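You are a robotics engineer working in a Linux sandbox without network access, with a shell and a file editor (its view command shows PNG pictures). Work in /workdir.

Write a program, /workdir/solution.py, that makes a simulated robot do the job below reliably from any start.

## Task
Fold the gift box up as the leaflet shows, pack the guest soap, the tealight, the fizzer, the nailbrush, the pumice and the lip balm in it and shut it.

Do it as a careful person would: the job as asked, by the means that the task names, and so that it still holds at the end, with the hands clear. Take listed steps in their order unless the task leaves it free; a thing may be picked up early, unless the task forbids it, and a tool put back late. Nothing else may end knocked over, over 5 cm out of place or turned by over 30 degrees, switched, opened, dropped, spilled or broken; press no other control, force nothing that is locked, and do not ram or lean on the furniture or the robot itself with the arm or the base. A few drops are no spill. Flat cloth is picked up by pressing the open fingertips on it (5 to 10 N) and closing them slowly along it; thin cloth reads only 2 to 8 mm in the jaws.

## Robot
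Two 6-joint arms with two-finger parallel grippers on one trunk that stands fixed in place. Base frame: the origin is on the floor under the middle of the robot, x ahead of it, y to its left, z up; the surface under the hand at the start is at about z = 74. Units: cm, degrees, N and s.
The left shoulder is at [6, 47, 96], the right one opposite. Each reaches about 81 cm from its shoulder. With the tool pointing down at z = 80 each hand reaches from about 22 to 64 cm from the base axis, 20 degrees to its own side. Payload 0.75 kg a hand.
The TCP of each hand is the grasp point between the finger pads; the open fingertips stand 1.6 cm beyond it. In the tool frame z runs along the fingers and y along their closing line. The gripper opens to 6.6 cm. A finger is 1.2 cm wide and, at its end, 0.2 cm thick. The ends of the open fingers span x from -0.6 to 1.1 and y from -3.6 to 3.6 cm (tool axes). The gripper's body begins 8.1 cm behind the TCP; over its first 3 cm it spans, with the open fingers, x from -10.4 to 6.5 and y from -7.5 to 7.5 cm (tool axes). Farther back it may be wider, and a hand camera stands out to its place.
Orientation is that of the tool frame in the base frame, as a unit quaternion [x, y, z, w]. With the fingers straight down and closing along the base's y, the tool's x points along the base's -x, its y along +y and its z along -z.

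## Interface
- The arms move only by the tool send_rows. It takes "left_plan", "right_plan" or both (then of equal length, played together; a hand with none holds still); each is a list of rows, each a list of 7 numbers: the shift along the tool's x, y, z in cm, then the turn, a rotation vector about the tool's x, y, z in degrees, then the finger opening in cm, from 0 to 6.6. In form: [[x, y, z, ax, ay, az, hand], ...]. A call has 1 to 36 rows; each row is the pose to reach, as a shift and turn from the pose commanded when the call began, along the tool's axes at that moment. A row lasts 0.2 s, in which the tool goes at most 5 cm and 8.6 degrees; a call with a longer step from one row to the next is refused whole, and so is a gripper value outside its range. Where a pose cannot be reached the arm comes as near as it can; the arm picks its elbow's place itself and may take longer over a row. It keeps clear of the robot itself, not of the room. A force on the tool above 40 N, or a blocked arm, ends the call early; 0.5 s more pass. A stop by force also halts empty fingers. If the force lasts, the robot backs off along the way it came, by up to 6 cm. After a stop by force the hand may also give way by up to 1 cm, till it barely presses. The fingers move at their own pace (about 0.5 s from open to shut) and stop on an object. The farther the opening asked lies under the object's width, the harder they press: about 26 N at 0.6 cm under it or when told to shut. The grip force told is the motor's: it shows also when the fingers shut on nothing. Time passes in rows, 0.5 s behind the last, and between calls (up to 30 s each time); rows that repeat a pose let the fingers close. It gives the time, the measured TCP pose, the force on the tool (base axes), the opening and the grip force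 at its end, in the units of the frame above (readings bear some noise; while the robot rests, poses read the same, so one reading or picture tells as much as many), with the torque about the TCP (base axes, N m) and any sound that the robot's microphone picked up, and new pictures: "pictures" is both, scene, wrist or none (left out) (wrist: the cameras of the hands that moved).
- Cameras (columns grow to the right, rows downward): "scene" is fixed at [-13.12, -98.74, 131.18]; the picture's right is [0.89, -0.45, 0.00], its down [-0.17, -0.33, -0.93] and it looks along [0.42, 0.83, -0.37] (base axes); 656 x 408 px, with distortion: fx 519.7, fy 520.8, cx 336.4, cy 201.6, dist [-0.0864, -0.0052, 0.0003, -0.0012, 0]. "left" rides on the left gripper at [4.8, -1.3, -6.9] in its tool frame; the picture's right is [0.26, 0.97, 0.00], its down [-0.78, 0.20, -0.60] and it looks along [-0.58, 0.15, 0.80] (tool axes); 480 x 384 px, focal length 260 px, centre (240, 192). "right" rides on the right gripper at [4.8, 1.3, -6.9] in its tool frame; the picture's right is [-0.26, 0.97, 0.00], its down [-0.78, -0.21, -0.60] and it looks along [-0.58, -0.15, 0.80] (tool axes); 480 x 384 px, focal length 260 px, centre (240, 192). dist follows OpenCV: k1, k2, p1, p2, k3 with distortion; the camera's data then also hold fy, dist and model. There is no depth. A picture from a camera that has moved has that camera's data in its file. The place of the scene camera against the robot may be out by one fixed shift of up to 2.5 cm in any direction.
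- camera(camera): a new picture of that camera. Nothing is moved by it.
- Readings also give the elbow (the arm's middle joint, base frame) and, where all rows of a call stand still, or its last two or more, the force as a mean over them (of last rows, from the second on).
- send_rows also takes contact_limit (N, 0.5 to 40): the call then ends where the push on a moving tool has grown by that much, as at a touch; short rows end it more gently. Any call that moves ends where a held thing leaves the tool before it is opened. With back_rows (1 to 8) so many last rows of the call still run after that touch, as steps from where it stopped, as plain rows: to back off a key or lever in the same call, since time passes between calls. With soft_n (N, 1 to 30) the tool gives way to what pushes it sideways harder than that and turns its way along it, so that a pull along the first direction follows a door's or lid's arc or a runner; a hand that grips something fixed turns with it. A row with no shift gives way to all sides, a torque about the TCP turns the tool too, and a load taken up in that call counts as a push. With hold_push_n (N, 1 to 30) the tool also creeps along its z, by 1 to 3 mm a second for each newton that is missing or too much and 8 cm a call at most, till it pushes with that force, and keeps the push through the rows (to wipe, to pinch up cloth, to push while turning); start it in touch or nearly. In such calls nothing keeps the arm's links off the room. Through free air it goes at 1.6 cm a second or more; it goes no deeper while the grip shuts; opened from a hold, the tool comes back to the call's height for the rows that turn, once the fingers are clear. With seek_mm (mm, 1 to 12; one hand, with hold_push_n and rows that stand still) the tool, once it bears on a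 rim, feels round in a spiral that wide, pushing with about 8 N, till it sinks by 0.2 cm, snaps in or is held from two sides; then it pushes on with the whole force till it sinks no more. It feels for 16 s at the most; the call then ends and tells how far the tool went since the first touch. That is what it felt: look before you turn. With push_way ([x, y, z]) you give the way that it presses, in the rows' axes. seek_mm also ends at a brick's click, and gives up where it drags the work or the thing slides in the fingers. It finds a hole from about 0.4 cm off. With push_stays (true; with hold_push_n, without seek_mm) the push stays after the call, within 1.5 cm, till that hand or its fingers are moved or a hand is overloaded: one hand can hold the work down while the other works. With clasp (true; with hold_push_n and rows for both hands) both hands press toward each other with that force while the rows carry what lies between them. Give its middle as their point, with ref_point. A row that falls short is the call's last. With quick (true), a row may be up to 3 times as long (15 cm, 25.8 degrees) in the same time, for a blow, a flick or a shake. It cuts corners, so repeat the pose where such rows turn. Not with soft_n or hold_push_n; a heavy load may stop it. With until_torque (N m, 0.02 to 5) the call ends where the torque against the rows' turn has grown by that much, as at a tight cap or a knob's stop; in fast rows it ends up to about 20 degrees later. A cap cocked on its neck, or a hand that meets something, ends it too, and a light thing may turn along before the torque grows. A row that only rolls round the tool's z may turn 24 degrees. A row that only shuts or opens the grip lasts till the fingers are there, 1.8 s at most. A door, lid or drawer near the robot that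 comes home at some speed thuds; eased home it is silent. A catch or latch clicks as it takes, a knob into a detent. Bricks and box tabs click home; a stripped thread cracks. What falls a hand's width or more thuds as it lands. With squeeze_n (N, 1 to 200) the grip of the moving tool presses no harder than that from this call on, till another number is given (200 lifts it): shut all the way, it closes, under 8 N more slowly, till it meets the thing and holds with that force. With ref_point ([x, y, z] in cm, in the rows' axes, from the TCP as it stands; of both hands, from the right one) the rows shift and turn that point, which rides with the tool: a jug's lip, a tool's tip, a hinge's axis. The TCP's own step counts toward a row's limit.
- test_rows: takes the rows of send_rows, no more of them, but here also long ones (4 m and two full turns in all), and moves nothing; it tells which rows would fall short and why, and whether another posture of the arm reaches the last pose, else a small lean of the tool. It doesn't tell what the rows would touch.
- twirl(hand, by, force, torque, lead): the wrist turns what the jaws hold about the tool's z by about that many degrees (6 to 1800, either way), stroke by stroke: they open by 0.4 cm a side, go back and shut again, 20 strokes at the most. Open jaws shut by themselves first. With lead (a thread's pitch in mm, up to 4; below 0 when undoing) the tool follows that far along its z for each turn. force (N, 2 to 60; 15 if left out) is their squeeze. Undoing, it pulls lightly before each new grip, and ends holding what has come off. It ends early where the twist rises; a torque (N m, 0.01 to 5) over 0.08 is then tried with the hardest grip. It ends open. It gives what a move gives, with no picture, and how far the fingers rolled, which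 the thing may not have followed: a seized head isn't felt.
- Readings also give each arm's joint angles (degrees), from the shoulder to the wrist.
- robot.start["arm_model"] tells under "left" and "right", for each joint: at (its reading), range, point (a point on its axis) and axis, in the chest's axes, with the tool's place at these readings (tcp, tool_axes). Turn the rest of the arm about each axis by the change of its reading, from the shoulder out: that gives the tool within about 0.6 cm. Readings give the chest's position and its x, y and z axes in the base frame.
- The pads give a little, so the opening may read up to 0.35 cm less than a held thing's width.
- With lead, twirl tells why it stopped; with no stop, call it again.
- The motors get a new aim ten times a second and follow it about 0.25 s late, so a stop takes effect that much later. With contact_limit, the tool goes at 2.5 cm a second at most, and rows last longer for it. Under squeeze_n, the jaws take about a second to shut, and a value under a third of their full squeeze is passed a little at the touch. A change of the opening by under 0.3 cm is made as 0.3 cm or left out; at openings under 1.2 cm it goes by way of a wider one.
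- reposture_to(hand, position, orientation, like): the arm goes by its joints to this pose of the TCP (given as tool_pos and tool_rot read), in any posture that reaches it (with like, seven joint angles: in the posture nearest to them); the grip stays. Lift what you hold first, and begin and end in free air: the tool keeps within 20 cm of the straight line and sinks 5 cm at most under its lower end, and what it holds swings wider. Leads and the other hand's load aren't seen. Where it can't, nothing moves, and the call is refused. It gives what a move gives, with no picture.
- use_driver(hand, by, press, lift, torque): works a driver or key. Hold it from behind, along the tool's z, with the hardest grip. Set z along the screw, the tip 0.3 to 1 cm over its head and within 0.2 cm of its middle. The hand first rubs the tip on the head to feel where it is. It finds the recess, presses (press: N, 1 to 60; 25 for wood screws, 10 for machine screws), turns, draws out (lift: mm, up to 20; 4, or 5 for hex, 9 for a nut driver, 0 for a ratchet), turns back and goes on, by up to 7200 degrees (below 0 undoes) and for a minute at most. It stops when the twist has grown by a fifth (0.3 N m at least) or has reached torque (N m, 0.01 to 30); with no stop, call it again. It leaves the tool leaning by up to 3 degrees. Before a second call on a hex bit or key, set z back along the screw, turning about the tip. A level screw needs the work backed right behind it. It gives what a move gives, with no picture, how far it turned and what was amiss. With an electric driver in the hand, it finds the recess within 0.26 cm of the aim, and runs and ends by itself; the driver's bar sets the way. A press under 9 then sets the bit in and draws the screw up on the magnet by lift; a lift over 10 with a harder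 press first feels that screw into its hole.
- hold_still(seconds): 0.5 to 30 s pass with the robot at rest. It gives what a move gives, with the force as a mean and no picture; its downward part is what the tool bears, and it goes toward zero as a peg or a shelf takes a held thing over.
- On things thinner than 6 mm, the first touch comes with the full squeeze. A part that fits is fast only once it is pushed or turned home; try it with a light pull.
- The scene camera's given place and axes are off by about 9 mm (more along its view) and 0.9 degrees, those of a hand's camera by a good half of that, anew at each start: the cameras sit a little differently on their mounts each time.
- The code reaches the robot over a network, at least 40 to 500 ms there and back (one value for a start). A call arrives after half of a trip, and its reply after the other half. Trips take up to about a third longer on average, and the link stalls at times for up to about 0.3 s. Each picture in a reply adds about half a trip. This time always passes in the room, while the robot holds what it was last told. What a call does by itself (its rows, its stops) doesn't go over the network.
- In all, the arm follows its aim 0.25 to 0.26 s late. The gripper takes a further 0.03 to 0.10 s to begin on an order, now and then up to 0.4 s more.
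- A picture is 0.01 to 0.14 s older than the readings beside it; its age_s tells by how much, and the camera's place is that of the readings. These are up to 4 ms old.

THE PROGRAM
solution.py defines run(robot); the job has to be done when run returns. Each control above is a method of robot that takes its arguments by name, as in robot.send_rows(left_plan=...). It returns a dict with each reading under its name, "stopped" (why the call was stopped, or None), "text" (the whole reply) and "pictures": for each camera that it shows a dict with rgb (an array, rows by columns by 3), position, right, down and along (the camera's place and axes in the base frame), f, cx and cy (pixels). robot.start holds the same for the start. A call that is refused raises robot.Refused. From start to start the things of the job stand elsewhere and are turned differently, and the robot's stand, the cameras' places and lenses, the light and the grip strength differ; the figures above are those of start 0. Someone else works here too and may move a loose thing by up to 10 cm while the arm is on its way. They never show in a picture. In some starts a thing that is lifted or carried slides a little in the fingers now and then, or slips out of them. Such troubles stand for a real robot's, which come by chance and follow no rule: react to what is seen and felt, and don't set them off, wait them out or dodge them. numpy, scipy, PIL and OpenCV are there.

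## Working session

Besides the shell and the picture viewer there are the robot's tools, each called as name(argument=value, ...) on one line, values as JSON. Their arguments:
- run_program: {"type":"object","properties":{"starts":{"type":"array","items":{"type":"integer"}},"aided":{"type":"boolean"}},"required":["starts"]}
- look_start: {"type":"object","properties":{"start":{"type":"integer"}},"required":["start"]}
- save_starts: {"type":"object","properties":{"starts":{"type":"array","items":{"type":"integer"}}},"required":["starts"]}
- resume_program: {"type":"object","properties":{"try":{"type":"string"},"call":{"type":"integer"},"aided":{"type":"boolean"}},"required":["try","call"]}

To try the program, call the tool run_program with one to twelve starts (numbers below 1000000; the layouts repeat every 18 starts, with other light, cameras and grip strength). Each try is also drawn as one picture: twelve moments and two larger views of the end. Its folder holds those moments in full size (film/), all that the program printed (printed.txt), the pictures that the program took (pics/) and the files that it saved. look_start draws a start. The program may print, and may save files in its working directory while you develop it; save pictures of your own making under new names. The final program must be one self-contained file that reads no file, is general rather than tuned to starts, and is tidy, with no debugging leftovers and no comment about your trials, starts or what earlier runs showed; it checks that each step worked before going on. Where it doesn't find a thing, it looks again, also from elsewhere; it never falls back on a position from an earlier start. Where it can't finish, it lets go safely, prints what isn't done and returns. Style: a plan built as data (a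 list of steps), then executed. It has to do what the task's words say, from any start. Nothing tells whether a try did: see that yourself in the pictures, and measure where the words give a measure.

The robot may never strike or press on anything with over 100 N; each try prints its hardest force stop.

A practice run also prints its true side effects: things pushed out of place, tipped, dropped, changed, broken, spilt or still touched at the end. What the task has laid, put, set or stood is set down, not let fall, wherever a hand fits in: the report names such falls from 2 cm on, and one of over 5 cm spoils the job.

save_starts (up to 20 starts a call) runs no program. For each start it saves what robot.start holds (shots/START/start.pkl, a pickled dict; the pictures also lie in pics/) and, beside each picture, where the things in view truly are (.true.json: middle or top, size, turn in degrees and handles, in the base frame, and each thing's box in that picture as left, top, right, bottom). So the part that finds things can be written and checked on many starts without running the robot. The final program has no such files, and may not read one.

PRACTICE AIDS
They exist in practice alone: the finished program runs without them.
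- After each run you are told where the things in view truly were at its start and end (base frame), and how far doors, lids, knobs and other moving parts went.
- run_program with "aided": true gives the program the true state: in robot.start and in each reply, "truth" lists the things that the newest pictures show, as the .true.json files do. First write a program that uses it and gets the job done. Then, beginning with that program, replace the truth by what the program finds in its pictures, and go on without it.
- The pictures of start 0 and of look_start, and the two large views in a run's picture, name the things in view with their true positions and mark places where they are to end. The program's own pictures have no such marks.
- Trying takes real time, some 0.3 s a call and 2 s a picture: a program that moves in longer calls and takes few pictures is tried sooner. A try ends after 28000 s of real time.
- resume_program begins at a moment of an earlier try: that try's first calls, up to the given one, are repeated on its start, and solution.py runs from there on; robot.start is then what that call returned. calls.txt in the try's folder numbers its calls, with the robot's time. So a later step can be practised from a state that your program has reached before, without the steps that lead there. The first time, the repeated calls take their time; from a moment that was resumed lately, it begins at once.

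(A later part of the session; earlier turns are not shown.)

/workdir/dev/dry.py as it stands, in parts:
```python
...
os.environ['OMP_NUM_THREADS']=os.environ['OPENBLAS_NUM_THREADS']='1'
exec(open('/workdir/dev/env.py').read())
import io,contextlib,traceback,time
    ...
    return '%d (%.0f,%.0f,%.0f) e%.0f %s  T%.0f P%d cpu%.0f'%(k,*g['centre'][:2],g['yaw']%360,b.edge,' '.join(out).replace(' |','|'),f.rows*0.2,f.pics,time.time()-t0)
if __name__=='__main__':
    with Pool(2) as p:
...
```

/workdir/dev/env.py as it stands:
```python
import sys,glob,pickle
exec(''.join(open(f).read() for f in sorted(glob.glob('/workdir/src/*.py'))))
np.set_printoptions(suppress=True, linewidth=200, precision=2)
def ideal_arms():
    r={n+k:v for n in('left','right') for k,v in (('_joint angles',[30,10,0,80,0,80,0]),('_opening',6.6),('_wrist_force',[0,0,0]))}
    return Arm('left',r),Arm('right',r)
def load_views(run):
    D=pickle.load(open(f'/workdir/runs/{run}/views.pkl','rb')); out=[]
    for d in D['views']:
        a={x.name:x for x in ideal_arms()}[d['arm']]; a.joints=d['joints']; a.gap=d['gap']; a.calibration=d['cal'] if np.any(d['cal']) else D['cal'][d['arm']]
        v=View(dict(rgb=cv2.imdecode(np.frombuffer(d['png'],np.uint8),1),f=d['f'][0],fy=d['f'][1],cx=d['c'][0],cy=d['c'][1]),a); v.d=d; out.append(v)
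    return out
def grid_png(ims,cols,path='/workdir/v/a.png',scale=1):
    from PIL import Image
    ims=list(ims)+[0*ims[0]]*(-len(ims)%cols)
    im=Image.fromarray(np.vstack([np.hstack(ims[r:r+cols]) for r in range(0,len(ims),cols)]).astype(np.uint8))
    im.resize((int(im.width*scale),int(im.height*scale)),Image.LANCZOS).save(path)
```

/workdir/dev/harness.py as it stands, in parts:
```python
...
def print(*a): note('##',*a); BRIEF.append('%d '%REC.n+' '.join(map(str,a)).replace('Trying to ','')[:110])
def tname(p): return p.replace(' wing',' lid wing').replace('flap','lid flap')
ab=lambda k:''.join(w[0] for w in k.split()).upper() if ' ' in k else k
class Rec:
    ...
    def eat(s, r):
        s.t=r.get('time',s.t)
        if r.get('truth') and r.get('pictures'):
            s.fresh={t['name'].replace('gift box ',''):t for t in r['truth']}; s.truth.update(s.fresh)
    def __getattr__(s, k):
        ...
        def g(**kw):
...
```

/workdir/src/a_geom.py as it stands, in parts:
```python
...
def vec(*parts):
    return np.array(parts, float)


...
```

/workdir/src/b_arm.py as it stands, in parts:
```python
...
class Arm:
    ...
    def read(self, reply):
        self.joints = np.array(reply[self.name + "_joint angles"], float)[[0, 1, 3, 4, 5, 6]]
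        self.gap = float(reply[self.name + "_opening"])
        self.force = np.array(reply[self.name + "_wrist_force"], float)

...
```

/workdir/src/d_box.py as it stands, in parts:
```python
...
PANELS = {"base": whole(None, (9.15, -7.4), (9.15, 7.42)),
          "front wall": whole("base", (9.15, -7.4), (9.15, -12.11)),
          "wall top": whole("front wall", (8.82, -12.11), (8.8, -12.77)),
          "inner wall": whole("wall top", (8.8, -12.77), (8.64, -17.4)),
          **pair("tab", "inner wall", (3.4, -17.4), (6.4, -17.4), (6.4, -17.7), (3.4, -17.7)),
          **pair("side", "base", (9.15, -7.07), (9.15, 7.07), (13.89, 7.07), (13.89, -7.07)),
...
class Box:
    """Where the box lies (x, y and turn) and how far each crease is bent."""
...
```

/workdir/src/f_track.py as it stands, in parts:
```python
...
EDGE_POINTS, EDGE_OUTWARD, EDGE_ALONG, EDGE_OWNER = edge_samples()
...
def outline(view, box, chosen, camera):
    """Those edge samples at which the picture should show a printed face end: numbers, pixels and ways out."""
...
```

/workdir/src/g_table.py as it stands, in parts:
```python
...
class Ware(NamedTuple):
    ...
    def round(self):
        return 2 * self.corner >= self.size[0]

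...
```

```bash
cd /workdir; ls runs/055_start1; wc runs/055_start*/log.txt; cut -c1-190 runs/055_start1/log.txt | head -150
```

```text
calls.txt
ck_0.pkl
ck_1.pkl
ck_10.pkl
ck_11.pkl
ck_12.pkl
ck_13.pkl
ck_14.pkl
ck_15.pkl
ck_16.pkl
ck_17.pkl
ck_18.pkl
ck_2.pkl
ck_3.pkl
ck_4.pkl
ck_5.pkl
ck_6.pkl
ck_7.pkl
ck_8.pkl
ck_9.pkl
film
film.png
log.pkl
log.txt
pics
printed.txt
solution.py
views.pkl
  201  2501 12862 runs/055_start1/log.txt
   85  1183  6076 runs/055_start11/log.txt
   53   672  3413 runs/055_start2/log.txt
  222  2884 14872 runs/055_start4/log.txt
  561  7240 37223 total
19 49 charted [ 49.96 -15.14  14.31] off [0.06 0.16 0.31] edge 25.40000000000001 leaflet [ 82.98 -21.55  83.36] {'fiz': [36.4, 26.7, 0.0], 'tea': [46.1, 35.8, 0.0], 'lip': [56.7, -39.9, 0.0]
19 49 == step 0 fold up the near side
19 49 shift [ 50.  -15.1  14.3] -> [43.  -7.5 14.3]
26 68 glance r* #20 [np.float64(0.8)]  err [-0.1  0.   0. ] | 
30 80 glance l #21 [np.float64(0.87)]  err [ 0.2 -0.5  0.3] | 
30 80 prepared left q [ 66.  48.  67.   1.  34. -13.] hold [31. 58. 71. 45. 54. 20.]
31 82    miss [-0.38  0.1   0.32] F [-1. 12. 18.]
32 87    miss [0.11 0.26 0.08] F [-13.  11.  -1.]
33 92    miss [0.18 0.16 0.11] F [-12.  -0.  -4.]
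35 98 glance l* #22 [np.float64(0.67)] LS=11~3 err [-0.   0.1 -0.6] | LS=13
38 107    miss [1.26 0.13 0.24] F [-9. 12.  3.]
39 108    miss [1.15 0.18 0.04] F [-9. 12.  3.]
40 109    miss [ 0.82  0.24 -0.07] F [-10.  12.   5.]
41 110    miss [0.3  0.17 0.3 ] F [-11.  17.  10.]
42 110    miss [-0.13  0.    0.63] F [-9. 17. 18.]
43 111    miss [-0.03 -0.02  0.37] F [-6.  8. 16.]
44 112    miss [ 0.12 -0.01  0.38] F [-8. 11. 16.]
45 113    miss [ 0.14 -0.04  0.2 ] F [-4. -0. 14.]
47 119 glance l* #23 [np.float64(0.67)] LS=84~2 LFE=-22~2 LBE=-9~6 err [ 0.   0.2 -0.4] | LBE=-23 LS=85 BAD LBE -9/-23
50 125    miss [2.91 0.61 0.37] F [-7. 13.  4.]
51 126    miss [2.62 0.69 0.04] F [-4. 12.  2.]
52 127    miss [ 1.53  0.56 -0.21] F [-6. 14.  3.]
53 128    miss [ 1.05  0.63 -0.52] F [-6. 13.  4.]
54 128    miss [ 0.59  0.52 -0.62] F [-6. 14.  3.]
56 134 glance l* #24 [np.float64(0.86)] LS=78~2 LFE=-20~2 LBE=-24~2 err [0.1 0.3 0.3] | LS=78
59 140    miss [2.83 0.61 0.3 ] F [-7. 13.  3.]
60 141    miss [ 2.98  0.84 -0.07] F [-6. 13.  3.]
61 142    miss [ 1.66  0.73 -0.33] F [-5. 15.  3.]
62 143    miss [ 0.88  0.7  -0.71] F [-6. 13.  3.]
63 144    miss [ 0.38  0.47 -0.5 ] F [-5. 14.  6.]
65 152 glance l* #25 [np.float64(0.72)] LS=77~2 LFE=-21~2 LBE=-24~3 err [0.1 0.2 0.3] | 
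65 152 ## Trying to fold up the near side: the left side springs back too far.
68 160 glance l* #26 [np.float64(0.85)]  err [-0.1  0.2  0.2] | LFE=-21
73 173 glance l #27 [np.float64(0.92)]  err [ 0.2 -0.3  0.4] | 
73 173 prepared left q [ 69.  43.  72. -36.  34.  23.] hold [ 34.  53.  82.  51.  40. -94.]
76 178    miss [2.5  0.56 0.19] F [-5. 12.  4.]
77 179    miss [ 1.92  0.54 -0.05] F [-5. 13.  5.]
78 180    miss [1.18 0.3  0.18] F [-6. 14.  9.]
79 181    miss [0.53 0.   0.46] F [-7. 16. 12.]
80 182    miss [ 0.27 -0.2   0.71] F [-5. 16. 16.]
81 183    miss [ 0.33 -0.23  0.64] F [-4.  5. 17.]
82 184    miss [ 0.35 -0.26  0.67] F [-5. 13. 16.]
83 185    miss [ 0.33 -0.26  0.64] F [-5.  5. 17.]
85 191 glance l* #28 [np.float64(0.84)] LS=91~2 LFE=-38~2 LBE=-38~6 err [0.1 0.1 0.3] | LBE=-40 LS=93
85 191 == step 1 fold up the far side
86 193 shift [44.6 -7.8 14.6] -> [ 38.5  -7.5 -10. ]
94 211 glance r* #29 [np.float64(0.77)]  err [-0.1  0.2 -0.6] | LFE=-40 LS=90
99 224 glance r #30 [np.float64(0.9)]  err [ 0.1  0.4 -0.3] | 
99 224 prepared right q [ 30.  44.  80.  49.  45. -81.] hold [ 54.  54.  80.  50.  27. 122.]
100 227    miss [-0.05 -0.01  0.32] F [-10. -13.  18.]
101 231    miss [-0.1   0.24  0.14] F [ 6. -5. -1.]
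102 236    miss [-0.08  0.31  0.02] F [19.  4. -6.]
104 242 glance r* #31 [np.float64(0.89)] RS=10~2 err [-0.2  0.  -0.4] | RS=11
107 250    miss [-0.26  0.4   0.34] F [11.  4. -1.]
108 251    miss [-0.86  0.46 -0.06] F [10.  3. -3.]
109 252    miss [-0.56  0.45 -0.12] F [12.  8. -4.]
110 253    miss [0.02 0.47 0.27] F [14.  8.  1.]
111 254    miss [0.44 0.47 0.71] F [ 7.  0. 14.]
112 254    miss [0.34 0.44 0.6 ] F [ 4. -1. 13.]
113 255    miss [0.27 0.43 0.47] F [ 8.  1. 17.]
114 256    miss [0.12 0.45 0.36] F [ 2. -5. 18.]
116 263 glance r* #32 [np.float64(0.86)] RS=84~2 RFE=-17~2 RBE=-16~2 err [-0.1 -0.2 -0.4] | RFE=-17 RS=84
119 269    miss [-1.31  0.83 -0.17] F [ 9.  6. -4.]
120 269    miss [-0.99  0.65 -0.31] F [10.  7. -5.]
121 270    miss [-0.71  0.54 -0.14] F [10.  6. -4.]
122 271    miss [-0.18  0.52  0.25] F [7. 5. 3.]
123 272    miss [0.47 0.46 0.82] F [ 6.  3. 12.]
124 273    miss [0.41 0.52 0.8 ] F [ 8.  4. 15.]
125 274    miss [0.27 0.52 0.66] F [ 6.  2. 15.]
126 275    miss [0.08 0.48 0.29] F [ 4.  1. 13.]
128 282 glance r* #33 [np.float64(0.99)] RS=90~90 RFE=-20~45 RBE=-20~45 err [-0.1 -0.2 -0.4] | RFE=-33 RS=89 BAD RFE -20/-33
128 282 == step 2 turn in the right front ear
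134 301 glance r #34 [np.float64(0.83)] RBE=-29~3 err [0.  0.3 0.6] | RBE=-33
134 301 prepared right q [ 17.  37.  95.  62.  46. 132.] hold [  53.   53.   80.   50.   28. -139.]
138 315 glance r* #35 [np.float64(0.9)] RS=89~2 RFE=82~2 err [-0.1  0.   0.3] | RFE=84 RS=90
138 315 == step 3 turn in the left front ear
139 318 shift [38.9 -7.7 -9.4] -> [40.  -7.5  0. ]
147 337 glance r* #36 [np.float64(0.82)]  err [-0.1  0.1 -0.5] | 
152 351 glance r #37 [np.float64(0.59)]  err [ 0.2 -0.2 -2.5] |  SETPLACE
152 351 prepared right q [ 36.  16. 134.  78.  43. -94.] hold [ 55.  56.  71.   5.  26. 150.]
156 367 glance r* #38 [np.float64(0.77)] LS=92~2 LFE=85~2 err [ 0.  -0.  -0.5] | LFE=86 LS=91
156 367 == step 4 roll the front wall over and lock it
162 384 glance r #39 [np.float64(0.95)]  err [-0.   0.  -0.6] | 
162 384 prepared right q [ 32.  28. 100.   7.  54.  29.] hold [ 53.  54.  76.  22.  28. -81.]
163 386    miss [-0.27  0.06  0.27] F [-6. -3. 19.]
164 389    miss [-0.32  0.04  0.15] F [ -4. -12.  -3.]
165 396    miss [-0.31  0.48  0.23] F [-2. -8. -4.]
167 401 glance r* #40 [np.float64(0.82)] FW=4~2 err [-0.2  0.  -0.5] | FW=3
173 417 glance r #41 [np.float64(0.83)]  err [-0.3 -0.  -0.6] | IW=-1 WT=3
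173 417 prepared right q [ 11.  29. 111.  49.  58. -26.] hold [ 53.  55.  74.  21.  29. 100.]
181 436 !! stopped in row 3 (right hand): the held thing left the tool; the commanded pose is now the []
183 439 !! stopped in row 4 (right hand): the held thing left the tool; the commanded pose is now the []
193 456 !!  ['heard: click, click']
199 468 glance r* #42 [np.float64(0.86)] FW=88~2 WT=92~5 IW=87~5 err [-0.1  0.1 -0.4] | FW=89 IW=92 LS=90 WT=87 BAD WT 92/87 IW 87/92
199 468 == step 5 turn in the right back ear
200 470 shift [40.6 -7.8 -0.1] -> [40.  -7.5 10. ]
209 487 glance r* #43 [np.float64(0.74)]  err [-0.2  0.  -0.3] | LFE=90 RFE=90
213 497 glance l #44 [np.float64(0.39)]  err [-0.2 -0.1 -0.3] | 
213 497 prepared left q [40. 49. 63. 18. 41.  3.] hold [41. 42. 93. 26. 42. 18.]
217 512 glance l* #45 [np.float64(0.89)] RS=90~2 RBE=90~2 err [-0.1 -0.1 -0.4] | IW=93 RS=92
217 512 == step 6 turn in the left back ear
223 526 glance l #46 [np.float64(0.53)]  err [ 0.2 -0.2 -0.3] | RBE=91
223 526 prepared left q [ 64.  30.  98.  31.  28. -17.] hold [ 38.  50.  78.  23.  55. 106.]
227 542 glance l* #47 [np.float64(0.81)] LS=92~2 LBE=91~2 err [ 0.  -0.1 -0.3] | LS=92
227 542 == step 7 fold the far wing of the lid
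233 560 glance l #48 [np.float64(0.69)]  err [-0.1 -0.  -0.5] | LBE=91
233 560 prepared left q [ 28.  37.  92.  55.  40. -91.] hold [  67.   56.   73.  -23.   30. -139.]
234 563    miss [-0.07  0.07  0.19] F [-13.  13.  19.]
235 566    miss [-0.03 -0.2   0.1 ] F [11.  2. -3.]
236 571    miss [ 0.03 -0.19  0.02] F [16. -2. -7.]
238 577 glance l* #49 [np.float64(0.87)] RW=10~4 err [ 0.1  0.2 -0.1] | RLW=12
241 585    miss [-0.24 -0.52  0.48] F [12. -2. -1.]
242 586    miss [-0.93 -0.57  0.13] F [ 9. -1. -2.]
243 586    miss [-0.81 -0.5   0.06] F [ 9. -2.  1.]
244 587    miss [-0.97 -0.38 -0.64] F [ 3. -2.  5.]
245 588    miss [-0.55 -0.32 -0.08] F [ 0. -0. 11.]
247 594 glance l* #50 [np.float64(0.86)] RW=93~2 err [ 0.   0.1 -0.3] | RLW=92
247 594 == step 8 fold the flap of the lid
253 611 glance l #51 [np.float64(0.94)]  err [-0.   0.  -0.3] | 
253 611 prepared left q [ 59.  19. 127. -66.  33. -54.] hold [53. 58. 72. 44. 32. 10.]
254 614    miss [-0.13  0.26  0.31] F [-11.  13.  25.]
255 615 !!  ["left hand out of reach, approached as far as the arm can: row 4 (row 4: the arm would meet the robot's body; short by 1.0 cm and 1.0 degrees)"]
255 615 ## Trying to fold the flap of the lid: a hand fell short of its path.
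259 625 glance r* #52 [np.float64(0.84)]  err [-0.1  0.   0.1] | 
265 640 glance l #53 [np.float64(0.98)]  err [-0.1  0.   0. ] | 
265 640 prepared left q [ 36.  27. 104.  20.  60.  35.] hold [54. 55. 79. 48. 29.  5.]
266 642    miss [-0.2   0.18  0.26] F [-4.  4. 17.]
267 645    miss [-0.39 -0.09  0.07] F [-2. 10. -5.]
268 649    miss [-0.42 -0.1   0.19] F [-1. 10. -5.]
270 655 glance l* #54 [np.float64(0.91)] LS=93~2 flap=12~4 err [0.1 0.  0.1] | LF=13
273 663    miss [-0.11 -0.52  0.38] F [-3. 13.  3.]
274 664    miss [-0.13 -0.46  0.3 ] F [-5. 11.  6.]
275 664    miss [-0.12 -0.22  0.23] F [-6. 11.  7.]
276 665    miss [-0.14 -0.16  0.2 ] F [-4. 10.  7.]
277 666    miss [-0.11 -0.16  0.16] F [-5. 10.  6.]
279 673 glance l* #55 [np.float64(0.93)] flap=62~2 err [-0.   0.1 -0.1] | LF=62
279 673 == step 9 fold the near wing of the lid
280 676 shift [38.6 -7.7 12.2] -> [ 40. -15. -10.]
288 698 glance r* #56 [np.float64(0.89)]  err [-0.2  0.1 -0.6] | LS=91
292 709 glance l #57 [np.float64(0.85)]  err [ 0.1  0.2 -0.2] | RBE=90
292 709 prepared left q [ 57.  33.  90.   3.  45. -47.] hold [39. 56. 76. 49. 39. 14.]
293 712    miss [-0.21  0.21  0.27] F [-2.  2. 18.]
294 715    miss [0.04 0.57 0.05] F [-14.   4.  -3.]
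295 720    miss [-0.15  0.73 -0.41] F [-12.   2.  -8.]
297 724 glance l* #58 [np.float64(0.91)] LW=6~3 err [0.2 0.2 0. ] | LLW=8
299 728    miss [-0.36  0.19 -0.  ] F [-2.  2. 15.]
300 731    miss [0.07 0.64 0.09] F [-15.   4.  -1.]
301 736    miss [0.95 0.59 0.57] F [-6. -1. -4.]
303 740 glance l* #59 [np.float64(0.91)] LW=25~2 err [ 0.   0.1 -0.5] | LLW=26
306 748    miss [0.41 0.22 0.27] F [-16.   5.   2.]
```

```bash
cd /workdir; tail -n +151 runs/055_start1/log.txt | sed 's/np.float64//g' | cut -c1-190; echo; echo START4; grep -v "   miss" runs/055_start4/log.txt | sed 's/np.float64//g' | cut -c1-190
```

```text
307 748    miss [0.41 0.28 0.06] F [-15.   4.   4.]
308 750    miss [ 0.37  0.28 -0.07] F [-12.   4.   5.]
309 750    miss [ 0.28  0.29 -0.17] F [-8.  6.  6.]
310 751    miss [ 0.21  0.24 -0.19] F [-7.  7. 10.]
312 757 glance l* #60 [(0.94)] LW=90~2 err [ 0.2  0.  -0.2] | LLW=89
312 757 == step 10 raise the back wall
313 759 shift [ 40.3 -14.7 -10.8] -> [40. -5.  0.]
321 777 glance r* #61 [(0.82)]  err [-0.1  0.1 -0.5] | 
325 787 glance l #62 [(0.75)]  err [-0.  -0.2 -0.4] | 
325 787 prepared left q [ 51.  21. 107.   3.  47. -42.] hold [  46.   47.   86.   21.   39. -138.]
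332 804 glance l* #63 [(0.92)] BW=20~2 lid=2~3 err [-0.   0.  -0.5] | 
338 820 glance l #64 [(0.92)]  err [-0.1 -0.2 -0.2] | 
338 820 prepared left q [ 10.  25. 109.  57.  67.  10.] hold [ 56.  46.  86. -23.  38. 139.]
340 830 !!  ['the right forearm leant on something, up to 6 N']
341 835 !!  ['the right forearm leant on something, up to 6 N']
342 837 glance l* #65 [(0.69)] BW=37~2 lid=10~3 err [-0.  -0.1 -0.4] | LF=49 BAD flap 59/48
342 837 == step 11 pack the guest soap
345 844 sight #66 guest soap True [ 50.2   25.27 160.  ] [ 50.6  25.2 -19.7] [(0.2)]
348 852 gap 3.44 of 3.5
351 860 gap 3.44 of 3.5
354 866 glance l #67 [(0.94)]  err [-0.1  0.  -0.8] | BW=40 lid=5
354 866 == step 12 pack the tealight
355 871 sight #68 tealight True [45.73 35.53  0.  ] [46.2 35.6 77.3] [(3.2)]
358 879 gap 3.70 of 3.8
361 887 gap 3.70 of 3.8
364 892 glance l #69 [(1.0)]  err [ 0.4 -0.1 -0.7] | RBE=91
364 892 == step 13 pack the fizzer
365 897 sight #70 fizzer True [36.33 26.53  0.  ] [  36.6   26.7 -119.7] [(1.0)]
368 904 gap 3.92 of 4.0
371 913 gap 3.92 of 4.0
374 918 glance l #71 [(1.0)]  err [ 0.2 -0.1 -0.3] | 
374 918 == step 14 pack the nailbrush
376 926 sight #72 nailbrush True [ 56.  -49.2  77.5] [  56.   -49.5 -101.7] [(4.4), (7.1), (9.2)]
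379 934 gap 2.74 of 2.8
382 942 gap 2.74 of 2.8
385 947 glance r #73 [(0.93)]  err [-0.1 -0.1 -0.5] | BW=39
385 947 == step 15 pack the pumice
386 950 sight #74 pumice True [ 34.13 -39.6  102.5 ] [ 34.3 -39.4 -77.7] [(2.9), (10.7), (11.0)]
389 958 gap 3.15 of 3.2
392 966 gap 3.15 of 3.2
395 971 glance r #75 [(0.92)]  err [ 0.1  0.  -0.3] | 
395 971 == step 16 pack the lip balm
396 975 sight #76 lip balm True [ 56.6 -39.6   0. ] [ 56.7 -39.5 109.3] [(2.1)]
399 982 gap 3.89 of 4.0
402 989 gap 3.89 of 4.0
405 994 glance r #77 [(0.91)]  err [-0.1  0.  -0.4] | 
405 994 == step 17 shut the lid
409 1004 glance l #78 [(0.91)]  err [-0.1 -0.3 -0.5] | FW=90
409 1004 prepared left q [  20.   10.  114.   56.   54. -125.] hold [  31.   37.  100.   51.   48. -129.]
412 1018 glance r #79 [(0.65)]  err [-0.2  0.  -0.3] | BW=91 FW=89 LBE=99 lid=52 LF=51 BAD LBE 90/99
427 1046 glance l* #80 [(0.98)] BW=89~3 lid=92~3 flap=86~6 err [-0.1 -0.  -0.2] | BW=88 LBE=90 lid=95 RBE=90 RS=91 BAD LBE 99/90

START4
19 54 charted [  49.38   -5.04 -174.17] off [ 0.68  0.06 -0.17] edge 36.20000000000002 leaflet [98.58 -2.45 83.36] {'tea': [67.9, 14.9, 0.0], 'fiz': [44.5, 25.7, 0.0], 'gue': [63.7, 22.8, 45
19 54 == step 0 fold up the near side
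19 54 shift [  49.4   -5.  -174.2] -> [  43.     0.  -174.2]
26 75 glance r* #20 [(0.65)]  err [-0.2 -0.2  0.1] | 
30 90 glance l #21 [(0.9)]  err [ 0.  -0.3 -0.1] | 
30 90 prepared left q [ 61.  37.  84.   5.  40. -32.] hold [41. 59. 69. 39. 32. 12.]
35 108 glance l* #22 [(0.6)] RS=11~3 err [ 0.  -0.1  0.6] | RS=11
46 128 glance l* #23 [(0.85)] RS=165~8 RFE=-20~45 RBE=-20~45 err [-0.1  0.1  0.6] | RFE=-33 RS=85 BAD RS 165/85 RFE -20/-33
46 128 == step 1 fold up the far side
47 131 shift [  44.4   -0.3 -174.6] -> [ 43.  -5. 160.]
55 151 glance r* #24 [(0.82)] RBE=-20~45 err [-0.1  0.   0.3] | RBE=-33 RS=86 BAD RBE -20/-33
60 165 glance r #25 [(0.78)]  err [0.1 0.2 0.5] | RS=85
60 165 prepared right q [ 30.  46.  76.  45.  39. -73.] hold [48. 56. 77. 49. 34. 76.]
64 180 glance r #26 [(0.75)] LS=2~3 err [-0.1  0.1  0.6] | LS=3
68 196 glance r #27 [(0.77)] LS=27~3 err [-0.1 -0.   0.4] | LS=29
69 200 glance r* #28 [(0.9)]  err [-0.1 -0.3  0.7] | 
81 221 glance r* #29 [(0.96)] LS=85~90 LFE=-20~45 LBE=-20~45 err [-0.2 -0.2  0.6] | LBE=-11 LS=83 BAD LBE -20/-11
93 242 glance r* #30 [(0.86)] LS=88~2 LFE=-21~2 LBE=1~2 err [-0.2 -0.1  0.5] | LS=88
93 242 == step 2 turn in the left front ear
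94 245 shift [ 42.9  -5.1 160.3] -> [ 43.   0. 180.]
102 262 glance r* #31 [(0.83)]  err [-0.  -0.1 -0.3] | LBE=-22 RS=86 BAD LBE 1/-22
106 274 glance l #32 [(0.8)]  err [-0.1 -0.1 -1.1] | LFE=-22 RS=85
106 274 prepared left q [  26.   48.   71.   53.   43. -107.] hold [ 54.  48.  83.  -8.  33. 131.]
110 290 glance l* #33 [(0.76)] LS=89~2 LFE=82~2 err [-0.1 -0.1  0.2] | LFE=83
110 290 == step 3 turn in the right front ear
116 309 glance l #34 [(0.53)]  err [0.  0.1 0.7] | 
116 309 prepared left q [ 42.  24. 122.  77.  42. 109.] hold [ 45.  50.  80.  28.  30. -95.]
120 326 glance l* #35 [(0.87)] RS=83~2 RFE=88~2 err [-0.   0.   0.2] | RFE=89 RS=86
120 326 == step 4 roll the front wall over and lock it
126 343 glance l #36 [(0.95)]  err [ 0.2 -0.   0.3] | 
126 343 prepared left q [40. 33. 90. -0. 51. 38.] hold [ 51.  48.  83.  -6.  33. 126.]
130 359 glance l #37 [(0.95)] FW=-0~2 err [0.1 0.  0.1] | IW=-1 WT=4
135 378 glance l* #38 [(0.78)] FW=10~2 LBE=-24~2 err [ 0.1 -0.1  0.2] | 
141 392 glance l #39 [(0.84)]  err [ 0.4 -0.2  0.1] | FW=9 IW=0 WT=6 BAD WT 0/6
141 392 prepared left q [ 23.  26. 116.  74.  34. -39.] hold [ 43.  53.  82.  50.  35. 129.]
149 414 !! stopped in row 3 (left hand): the held thing left the tool; the commanded pose is now the  []
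151 417 !! stopped in row 4 (left hand): the held thing left the tool; the commanded pose is now the  []
153 421 !! stopped in row 3 (left hand): the held thing left the tool; the commanded pose is now the  []
159 432 !!  ['heard: click, click']
167 447 glance l* #40 [(0.76)] FW=87~3 WT=35~8 IW=60~70 RS=88~2 err [-0.  -0.   0.6] | FW=90 IW=99 LFE=90 LS=90 RS=89 WT=80 BAD WT 35/80 IW 60/99 LFE 83/90
167 447 == step 5 turn in the left back ear
174 468 glance r #41 [(0.67)]  err [ 0.2 -0.3 -1. ] | RFE=90
174 468 prepared right q [  28.   47.   73.   52.   40. -125.] hold [  54.   48.   83.   -6.   34. -129.]
178 484 glance r* #42 [(0.68)] LS=92~2 LBE=86~2 err [-0.1  0.   0.1] | LS=91
178 484 == step 6 turn in the right back ear
184 502 glance r #43 [(0.93)]  err [ 0.1  0.  -0.2] | 
184 502 prepared right q [  45.   24.  120.   74.   39. -125.] hold [ 50.  52.  74.  -3.  39. 145.]
188 518 glance r* #44 [(0.81)] RS=92~2 RBE=93~2 err [-0.1 -0.2  0.3] | LBE=84
188 518 == step 7 fold the far wing of the lid
189 520 shift [ 42.9  -0.  179.1] -> [ 43.   5. 170.]
197 539 glance l* #45 [(0.82)]  err [-0.   0.   0.6] | RBE=92 RS=90
201 553 glance r #46 [(0.8)]  err [-0.  -0.1  0.5] | 
201 553 prepared right q [  23.   39.   93.   61.   44. -102.] hold [  61.   57.   71.   -2.   29. -141.]
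205 567 glance r #47 [(0.81)] LW=-3~3 err [-0.1 -0.1  0.6] | 
209 581 glance r #48 [(0.84)] LW=-3~3 err [-0.2 -0.2  0.6] | 
213 595 glance r #49 [(0.82)] LW=-2~3 err [-0.2 -0.1  0.1] | RS=89
217 610 glance r #50 [(0.82)] LW=-3~3 err [-0.2 -0.2  0.1] | 
221 624 glance r #51 [(0.85)] LW=3~3 err [-0.3 -0.1  1. ] | LLW=6
226 641 glance r* #52 [(0.93)] LW=17~2 err [-0.3 -0.2  0.2] | LLW=17
235 660 glance r* #53 [(0.81)] LW=93~2 err [-0.4 -0.1 -0.1] | LLW=93
235 660 == step 8 fold the flap of the lid
236 662 shift [ 43.2   4.5 167.8] -> [ 43.    7.5 170. ]
244 682 glance l* #54 [(0.83)]  err [-0.2  0.   0.1] | RS=90
248 694 glance r #55 [(1.0)]  err [-0.2 -0.1 -0.2] | 
248 694 prepared right q [31. 37. 88. 18. 74. 30.] hold [ 57.  58.  69.   2.  30. 132.]
252 706 glance r #56 [(1.0)] flap=0~4 err [-0.3 -0.  -0.1] | LF=4
257 723 glance r* #57 [(0.79)] flap=20~3 err [-0.3  0.1 -0.1] | LF=18
266 742 glance r* #58 [(0.77)] flap=69~2 err [-0.2  0.2 -0.1] | LF=66
266 742 == step 9 fold the near wing of the lid
267 745 shift [ 43.1   7.6 169.7] -> [ 43.  15. 180.]
275 772 glance l* #59 [(0.84)]  err [-0.2  0.   0. ] | 
279 784 glance r #60 [(0.73)]  err [-0.  -0.2 -0.5] | 
279 784 prepared right q [ 60.  34.  88.  -1.  47. -33.] hold [40. 58. 71. 46. 41. -6.]
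284 800 glance r* #61 [(0.9)] RW=7~2 err [-0.3 -0.   0. ] | RLW=8
293 817 glance r* #62 [(0.73)] RS=91~2 RW=93~90 err [-0.  -0.1 -0.6] | RLW=89
293 817 == step 10 raise the back wall
294 820 shift [ 43.3  14.2 180.3] -> [ 43.    2.5 180. ]
302 839 glance l* #63 [(0.87)]  err [-0.1  0.1  0.2] | 
306 849 glance r #64 [(0.7)]  err [-0.3  0.1  0.7] | 
306 849 prepared right q [ 41.  17. 115.  15.  40. 116.] hold [ 51.  50.  79.  -4.  36. 146.]
313 867 glance r* #65 [(0.86)] BW=20~4 lid=0~5 err [ 0.   0.1 -0. ] | LS=90
314 870 glance r* #66 [(0.8)] BW=20~2 lid=1~3 err [-0.   0.1  0.1] | 
320 884 glance r #67 [(0.92)]  err [0.1 0.2 0. ] | 
320 884 prepared right q [  8.  21. 114.  56.  57.  -2.] hold [ 51.  51.  78.  -4.  37. 126.]
324 902 glance r* #68 [(0.66)] BW=40~2 lid=4~3 err [-0.3  0.1  0.2] | LF=52 BAD flap 64/52
324 902 == step 11 pack the guest soap
326 908 sight #69 guest soap False [63.67 22.8  45.  ] [66.9 27.8 57.8] [(5.4), (6.4)]
327 911 sight #70 guest soap True [67.06 28.33 57.5 ] [66.9 27.8 57.8] [(3.9)]
328 916 sight #71 guest soap True [67.   28.06 60.  ] [66.9 27.8 57.8] [(1.8)]
331 925 gap 3.47 of 3.5
334 933 gap 3.46 of 3.5
338 946 shift [ 43.2   2.3 180. ] -> [ 43.   5. 180.]
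345 958 glance l* #72 [(0.08), (0.64)] FW=86~2 BW=36~2 err [ 0.1 -0.2  0.1] | BW=36 lid=5 LF=53 RBE=84 RS=89 BAD RBE 91/84
345 958 shift [ 53.6   5.6 165.9] -> [ 43.    7.5 180. ]
352 974 glance l* #73 [(0.86)]  err [-0.1 -0.2 -0.1] | 
353 977 sight #74 guest soap True [43.14 38.27 17.5 ] [  43.2   38.1 -164.2] [(-0.1)]
354 980 sight #75 guest soap True [43.07 38.27 15.  ] [  43.2   38.1 -164.2] [(-0.2)]
357 989 gap 3.47 of 3.5
360 996 gap 3.46 of 3.5
363 1002 glance l #76 [(0.9)]  err [-0.1  0.1  0.2] | LBE=85
363 1002 == step 12 pack the tealight
364 1006 sight #77 tealight True [69.21 13.87  0.  ] [ 68.8  13.7 -61.2] [(1.5)]
365 1008 sight #78 tealight False [69.21 13.87  0.  ] [ 68.8  13.7 -61.2] []
366 1011 sight #79 tealight True [69.67 13.73  0.  ] [ 68.8  13.7 -61.2] [(-0.6)]
369 1020 gap 3.64 of 3.8
372 1028 gap 3.64 of 3.8
376 1037 sight #80 tealight True [44.  40.8  0. ] [  44.1   40.6 -166.2] [(-0.2)]
379 1046 gap 3.65 of 3.8
382 1053 gap 3.65 of 3.8
385 1058 glance l #81 [(0.88)]  err [-0.1  0.2 -0. ] | BW=35
385 1058 == step 13 pack the fizzer
386 1060 sight #82 fizzer True [45.07 29.73  0.  ] [ 45.2  29.6 115.8] [(-0.8)]
389 1069 gap 3.91 of 4.0
392 1076 gap 3.91 of 4.0
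395 1082 glance l #83 [(0.89)]  err [-0.1  0.1 -0.1] | 
395 1082 == step 14 pack the nailbrush
397 1088 sight #84 nailbrush False [ 59.8  -47.27  85.  ] [ 59.4 -47.   84.8] [(5.4), (5.7), (11.1)]
398 1091 sight #85 nailbrush True [ 59.21 -47.26  85.  ] [ 59.4 -47.   84.8] [(1.9), (3.8), (5.6)]
401 1100 gap 2.74 of 2.8
404 1109 gap 2.74 of 2.8
407 1114 glance r #86 [(1.0)]  err [-0.1 -0.2 -0.1] | 
407 1114 == step 15 pack the pumice
408 1118 sight #87 pumice True [ 43.47 -41.13  12.5 ] [ 43.8 -40.9  11.8] [(4.0), (6.0), (7.7)]
411 1126 gap 3.13 of 3.2
414 1134 gap 3.13 of 3.2
417 1140 glance r #88 [(0.96)]  err [-0.1  0.1  0.9] | 
417 1140 == step 16 pack the lip balm
417 1140 shift [ 43.    7.6 179.7] -> [ 43.   -2.5 180. ]
425 1159 glance l* #89 [(0.87)]  err [-0.1 -0.1  0.3] | RS=90
427 1165 sight #90 lip balm True [ 50.13 -43.4    0.  ] [ 50.4 -43.3 -87.2] [(2.3)]
430 1173 gap 3.89 of 4.0
433 1181 gap 3.89 of 4.0
436 1186 glance r #91 [(1.0)]  err [-0.1 -0.3  0.4] | 
436 1186 == step 17 shut the lid
441 1200 glance r #92 [(0.79)]  err [ 0.  -0.   0.1] | FW=91 IW=87 WT=92 BAD WT 82/92 IW 99/87
441 1200 prepared right q [  4.  13. 114.  50.  64. 103.] hold [ 37.  43.  94.  67.  39. 131.]
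444 1214 glance l #93 [0.0]  err [ 0.  -0.4  0.1] | BW=91 FW=89 LBE=92 lid=62 LF=52 RBE=93 BAD RBE 85/93 LBE 83/92
456 1234 !! stopped in row 5 (right hand): the force on the tool passed its limit at 40 N (the reading []
456 1234 ## Trying to shut the lid: stopped in row 5 (right hand): the force on the tool passed its limit at 40 N (the readings are from after the stop); the commanded pose is now the measur
459 1242 glance l* #94 [(0.74)] BW=84~2 lid=56~2 err [-0.2 -0.9  0.9] | BW=70 LBE=88 LLW=92 lid=56 LF=66 RBE=90 BAD BW 84/70 flap 52/66 SETPLACE
465 1258 glance r #95 [0.0]  err [-0.1  0.1  0. ] | FW=91
465 1258 prepared right q [  33.   19.   91.   46.   52. -101.] hold [ 37.  45.  86.  49.  42. 106.]
466 1263 !! stopped in row 21 (right hand): the force on the tool passed its limit at 41 N (the readin []
466 1263 ## Trying to shut the lid: stopped in row 21 (right hand): the force on the tool passed its limit at 41 N (the readings are from after the stop); the commanded pose is now the measu
```

View /workdir/runs/055_start1/film.png

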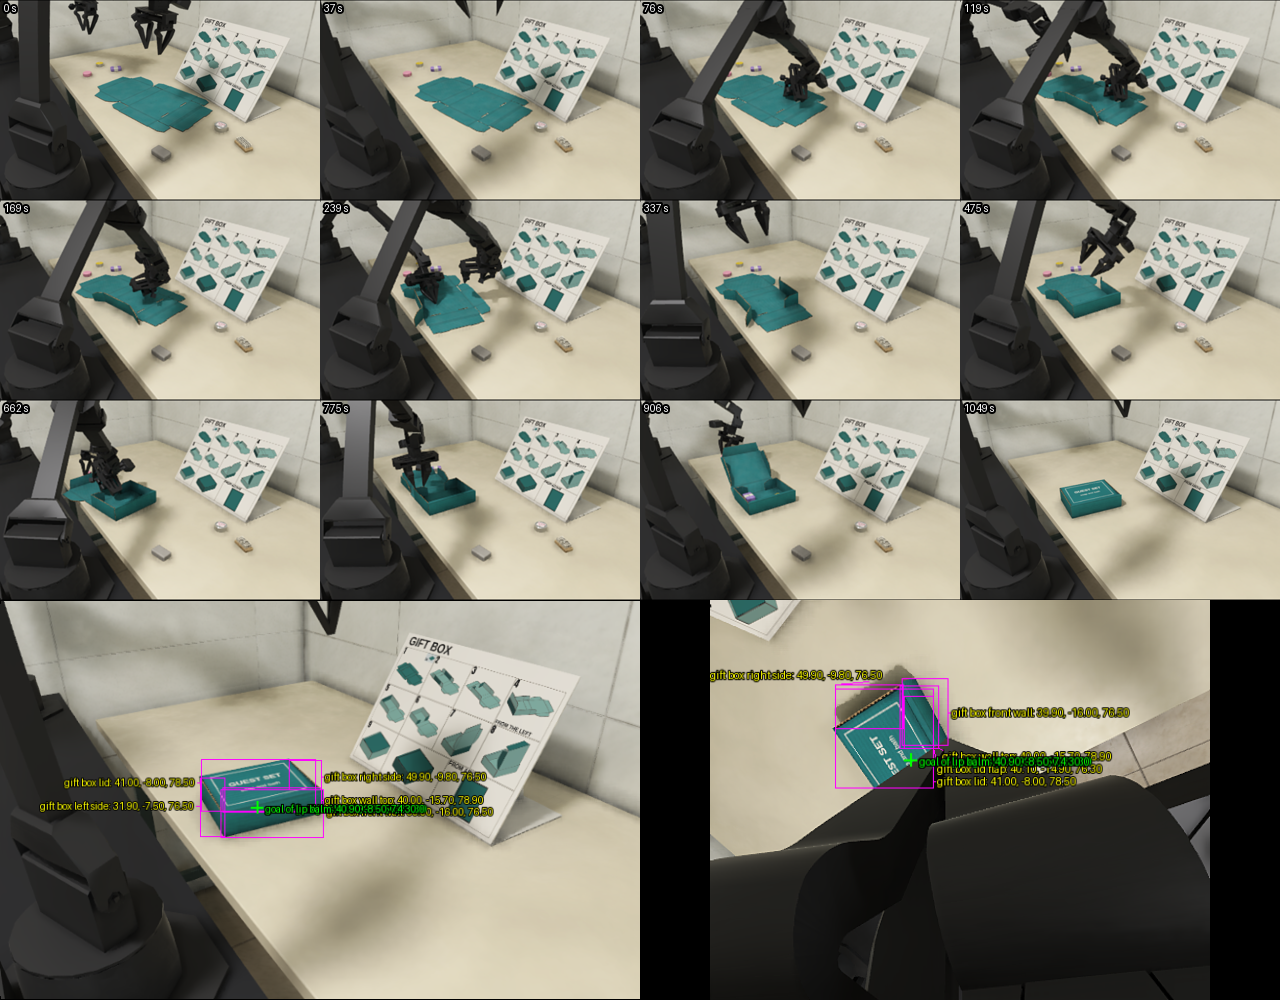

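```bash
cd /workdir; sed 's/np.float64//g' runs/055_start2/log.txt | cut -c1-190; echo; echo START11; grep -v "   miss" runs/055_start11/log.txt | sed 's/np.float64//g' | cut -c1-220; tail -30 runs/055_start4/log.txt | sed 's/np.float64//g' | cut -c1-190 | grep -A30 "step 17" | head -5; cat runs/055_start1/printed.txt | tail -20
```

```text
19 54 charted [ 44.51  -4.74 172.34] off [0.51 0.16 0.34] edge 25.80000000000001 leaflet [89.78 -3.45 83.36] {'tea': [43.9, 20.5, 0.0], 'fiz': [55.5, 31.3, 0.0], 'gue': [44.1, 30.7, 35.0], '
19 54 == step 0 fold up the near side
23 68 glance l #20 [(0.93)]  err [ 0.  -0.4  0.3] | 
23 68 prepared left q [ 60.  40.  80.  13.  41. -43.] hold [32. 54. 79. 55. 43. 30.]
24 72    miss [ 0.1  -0.04  0.5 ] F [ 5. -9. 19.]
25 76    miss [-3.62 -2.05  0.46] F [ 4. -4. -4.]
26 81    miss [-3.46 -1.97  0.55] F [ 2. -0. -6.]
28 87 glance l* #21 [(0.75)] RS=-1~2 err [0.  0.2 0.3] | 
30 93    miss [ 0.24 -0.21 -0.02] F [ 6. -7. 14.]
31 97    miss [-0.11 -0.59  0.04] F [17. -8. -2.]
32 102    miss [-0.08 -0.62 -0.26] F [12. -2. -5.]
34 108 glance l* #22 [(0.75)] RS=7~3 err [-0.   0.2  0.1] | RS=10
37 117    miss [-0.62 -0.2   0.54] F [15. -7.  3.]
38 118    miss [-0.72 -0.42  0.28] F [14. -8.  4.]
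39 119    miss [-0.7  -0.41  0.16] F [13. -8.  5.]
40 120    miss [-0.46 -0.44  0.23] F [ 15. -11.  10.]
41 122    miss [-0.17 -0.35  0.71] F [ 16. -14.  16.]
42 122    miss [-0.36 -0.41  0.47] F [ 14. -12.  16.]
43 124    miss [-0.41 -0.37  0.33] F [ 5. -1. 15.]
45 130 glance l* #23 [(0.87)] RS=82~2 RFE=-22~2 RBE=-20~2 err [0.3 0.  0. ] | RFE=-22 RS=84
48 137    miss [-1.61 -1.12  0.34] F [ 13. -10.   2.]
49 138    miss [-1.26 -1.15 -0.05] F [ 13. -11.   4.]
50 140    miss [-0.89 -0.88 -0.03] F [ 13. -12.   4.]
51 141    miss [-0.3  -0.81  0.21] F [ 17. -17.  12.]
52 142    miss [-0.22 -0.73  0.51] F [ 16. -17.  15.]
53 143    miss [-0.28 -0.73  0.43] F [ 14. -15.  17.]
54 144    miss [-0.28 -0.69  0.39] F [ 9. -9. 18.]
55 146    miss [-0.3  -0.69  0.43] F [ 15. -17.  18.]
57 152 glance l* #24 [(0.82)] RS=92~2 RFE=-20~45 RBE=-40~2 err [-0.   0.1  0.2] | RFE=-42 RS=94 BAD RFE -20/-42
57 152 == step 1 fold up the far side
58 155 shift [ 44.8  -4.8 173.5] -> [ 37.   0. 170.]
66 175 glance r* #25 [(0.85)]  err [-0.3 -0.  -0.1] | RBE=-42 RS=89
71 191 glance r #26 [(0.83)]  err [-0.2  0.2 -0.2] | 
71 191 prepared right q [ 35.  47.  72.  51.  45. -69.] hold [ 48.  48.  94.  60.  35. 118.]
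72 194    miss [ 0.17 -0.08  0.1 ] F [12. 12. 15.]
73 198    miss [ 0.17 -0.3   0.03] F [-15.  -3.  -5.]
74 204    miss [ 4.88 -2.89  0.03] F [ -7. -10.  -5.]
75 207 glance r #27 [(0.81)] LS=10~3 err [-0.2  0.1 -0.1] | LS=11
76 210 glance r* #28 [(0.92)]  err [-0.2 -0.1 -0. ] | 
79 219    miss [ 0.55 -0.52  0.27] F [-11.  -4.  -3.]
80 220    miss [ 1.08 -0.56 -0.07] F [-8. -3. -3.]
81 221    miss [ 0.83 -0.52 -0.18] F [-11.  -8.  -2.]
82 222    miss [ 0.14 -0.46  0.31] F [-11. -10.  -0.]
83 223    miss [-0.23 -0.47  0.75] F [-7. -3. 13.]
84 224    miss [-0.08 -0.44  0.56] F [-3.  2. 15.]
85 226    miss [-0.1  -0.47  0.54] F [-5. -1. 14.]
86 227    miss [ 0.05 -0.47  0.4 ] F [-3.  2. 19.]
88 233 glance r* #29 [(0.85)] LS=85~2 LFE=-20~45 LBE=-13~2 err [-0.1 -0.2 -0.1] | LBE=-13 LS=84
88 233 == step 2 turn in the left front ear
89 235 glance r* #30 [(0.87)] LFE=-13~2 err [-0.1 -0.3 -0.1] | 
90 238 ## Trying to turn in the left front ear: the left hand finds no free way.
90 238 ## Trying to turn in the left front ear: the left hand finds no free way.
90 238 ## Trying to clear: the left hand finds no free way.

START11
19 49 charted [  41.25   -0.62 -154.48] off [ 0.65 -0.52 -0.48] edge 26.200000000000014 leaflet [81.76 -4.1  83.36] {'fiz': [38.0, 35.9, 0.0], 'tea': [48.5, 29.5, 0.0], 'gue': [37.2, 23.7, 140.0], 'lip': [35.9, -31.6, 0.
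19 49 == step 0 fold up the near side
23 63 glance r #20 [(0.75)]  err [-0.1  0.5 -0.2] | 
23 63 prepared right q [  48.   30.  105.   50.   41. -109.] hold [42. 55. 79. 45. 38. 67.]
28 79 glance r* #21 [(0.74)] RS=-1~2 err [-0.   0.  -0.3] | 
34 97 glance r* #22 [(0.78)] RS=7~3 err [0.1 0.  0.3] | RS=11
45 117 glance r* #23 [(0.86)] RS=172~7 RFE=-20~45 RBE=-20~45 err [0.4 0.1 0. ] | RS=80 BAD RS 172/80
57 136 glance r* #24 [(0.89)] RS=174~7 RFE=-20~45 RBE=-20~45 err [ 0.1 -0.2  0.4] | RS=92 BAD RS 174/92
57 136 == step 1 fold up the far side
63 151 glance l #25 [(0.7)] RFE=-20~45 RBE=-20~45 err [-0.1  0.3  0.3] | RBE=-42 RFE=-42 BAD RFE -20/-42 RBE -20/-42
63 151 prepared left q [ 38.  47.  71.  28.  39. 125.] hold [  46.   48.   92.   59.   31. -115.]
68 169 glance l* #26 [(0.84)] LS=10~2 err [0.1 0.1 0.3] | LS=12
80 190 glance l* #27 [(0.92)] LS=85~90 LFE=-20~45 LBE=-20~45 err [0.  0.1 0.4] | LFE=-10 LS=82 BAD LFE -20/-10
92 208 glance l* #28 [(0.88)] LS=167~8 LFE=-20~45 LBE=-20~45 err [-0.1  0.   0. ] | LBE=-33 LS=89 BAD LS 167/89 LBE -20/-33
92 208 == step 2 turn in the left front ear
93 210 glance l* #29 [(0.92)] LFE=-20~45 err [-0.1 -0.1  0.1] | 
94 212 glance l* #30 [(0.85)] LFE=-35~3 err [-0.1  0.1  0.4] | 
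100 226 glance l #31 [(0.89)]  err [0.1 0.2 0.3] | LFE=-33
100 226 prepared left q [ 25.  38.  92.  57.  43. -28.] hold [  54.   48.   84.   -7.   33. -126.]
104 240 glance l* #32 [(0.82)] LS=88~2 LFE=78~2 err [-0.1  0.1 -0.2] | LFE=79
104 240 == step 3 turn in the right front ear
105 243 shift [  42.     0.  -155.7] -> [ 41.5   0.  190. ]
113 261 glance l* #33 [(0.77)]  err [ 0.1 -0.1 -0.1] | RFE=-41 RS=90
118 272 glance l #34 [(0.43)]  err [-0.2 -0.3 -0.1] | LBE=-25 BAD LBE -31/-25
118 272 prepared left q [ 54.  23. 123.  87.  30. -90.] hold [46. 51. 81. 30. 30. 86.]
122 288 glance l* #35 [(0.75)] RS=93~2 RFE=90~2 err [0.2 0.  0.1] | RFE=89 RS=92
122 288 == step 4 roll the front wall over and lock it
128 302 glance l #36 [(0.95)]  err [0.1 0.2 0.2] | 
128 302 prepared left q [42. 32. 92.  2. 57. 42.] hold [ 51.  49.  82.  -5.  34. 129.]
133 320 glance l* #37 [(0.75)] FW=4~2 err [-0.   0.1  0.3] | IW=-1 LS=88
134 322 shift [ 42.    0.6 190.8] -> [ 40.   0. 200.]
142 337 glance r* #38 [(0.74)]  err [ 0.1 -0.1  0.1] | FW=4 RS=90 WT=-1
146 347 glance l #39 [(0.98)]  err [ 0.2 -0.1  0.4] | 
146 347 prepared left q [ 32.  20. 129.  76.  35. -31.] hold [44. 51. 87. 55. 33. 47.]
153 364 !! stopped in row 3 (left hand): the held thing left the tool; the commanded pose is now the  []
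154 366 !! stopped in row 3 (left hand): the held thing left the tool; the commanded pose is now the  []
154 366 ## Trying to roll the front wall over and lock it: stopped in row 3 (left hand): the held thing left the tool; the commanded pose is now the measured one.
158 375 glance l* #40 [(0.86)] FW=60~70 WT=60~70 IW=60~70 err [-0.1  0.2  0.3] | FW=52 IW=19 LFE=87 LS=89 WT=50 BAD FW 60/52 WT 60/50 IW 60/19 LFE 78/87
163 386 glance l #41 [(0.9)]  err [ 0.1 -0.  -0.1] | 
163 386 prepared left q [ 43.  28. 112.  70.  25. -13.] hold [41. 55. 78. 48. 47. 41.]
173 409 !! stopped in row 3 (left hand): the force on the tool passed its limit at 49 N (the readings []
173 409 ## Trying to roll the front wall over and lock it: stopped in row 3 (left hand): the force on the tool passed its limit at 49 N (the readings are from after the stop); the commanded pose is now the measured one.
436 1186 == step 17 shut the lid
441 1200 glance r #92 [(0.79)]  err [ 0.  -0.   0.1] | FW=91 IW=87 WT=92 BAD WT 82/92 IW 99/87
441 1200 prepared right q [  4.  13. 114.  50.  64. 103.] hold [ 37.  43.  94.  67.  39. 131.]
444 1214 glance l #93 [0.0]  err [ 0.  -0.4  0.1] | BW=91 FW=89 LBE=92 lid=62 LF=52 RBE=93 BAD RBE 85/93 LBE 83/92
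456 1234 !! stopped in row 5 (right hand): the force on the tool passed its limit at 40 N (the reading []
65 fold up the near side: the left side springs back too far.
255 fold the flap of the lid: a hand fell short of its path.
reached step 18, call 428, t 1049, real 3067
```

```bash
cd /workdir; ls runs/055_start1/film runs/055_start1/pics | head -40; ls v | head -50; nproc
```

```text
runs/055_start1/film:
00_0s.png
01_37s.png
02_76s.png
03_119s.png
04_169s.png
05_239s.png
06_337s.png
07_475s.png
08_662s.png
09_775s.png
10_906s.png
11_1049s.png

runs/055_start1/pics:
000_left.json
000_left.png
000_right.json
000_right.png
000_scene.json
000_scene.png
003_left.json
003_left.png
003_right.json
003_right.png
005_left.json
005_left.png
005_right.json
005_right.png
006_left.json
006_left.png
006_right.json
006_right.png
008_left.json
008_left.png
008_right.json
008_right.png
009_left.json
009_left.png
009_right.json
a.png
b.png
calib.pkl
calib2.pkl
scenes0.png
scenes1.png
2
```

```bash
cd /workdir; cat > dev/ov.py <<'E'
exec(open('/workdir/dev/env.py').read())
def tname(p): return 'gift box '*0+p.replace(' wing',' lid wing').replace('flap','lid flap')
def truth_box(v):
    T=v.d['truth']; g=T['gift box']
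    return Box(vec(*g['centre'][:2],g['yaw'])+v.d['off'],{p:T[tname(p)]['now'] for p in PANELS if 'now' in T.get(tname(p),{})})
def draw(v,box,col=(255,0,0),im=None,s=1):
    im=cv2.resize(v.rgb,None,fx=s,fy=s,interpolation=cv2.INTER_CUBIC) if im is None else im
    if box is not None:
        _,px,_=outline(v,box,np.arange(len(EDGE_POINTS)),v.camera)
        for p in px: cv2.circle(im,tuple(np.round(p*s-0.5).astype(int)),1,col,-1)
    return im
if __name__=='__main__':
    ims=[]
    cachev={}
    for a in sys.argv[1:]:
        run,ks=a.split(':')
        V=cachev.setdefault(run,None) or load_views(run); cachev[run]=V
        for k in ks.split(','):
            v=V[int(k)]; im=draw(v,None)
            cv2.putText(im,run[-7:]+' #'+k,(5,14),0,0.5,(255,255,0),1); ims.append(im)
    grid_png(ims,3)
E
python dev/ov.py 055_start4:23,29,62 055_start11:23,24,27,28,40 055_start1:33
```

```text
(no output)
```

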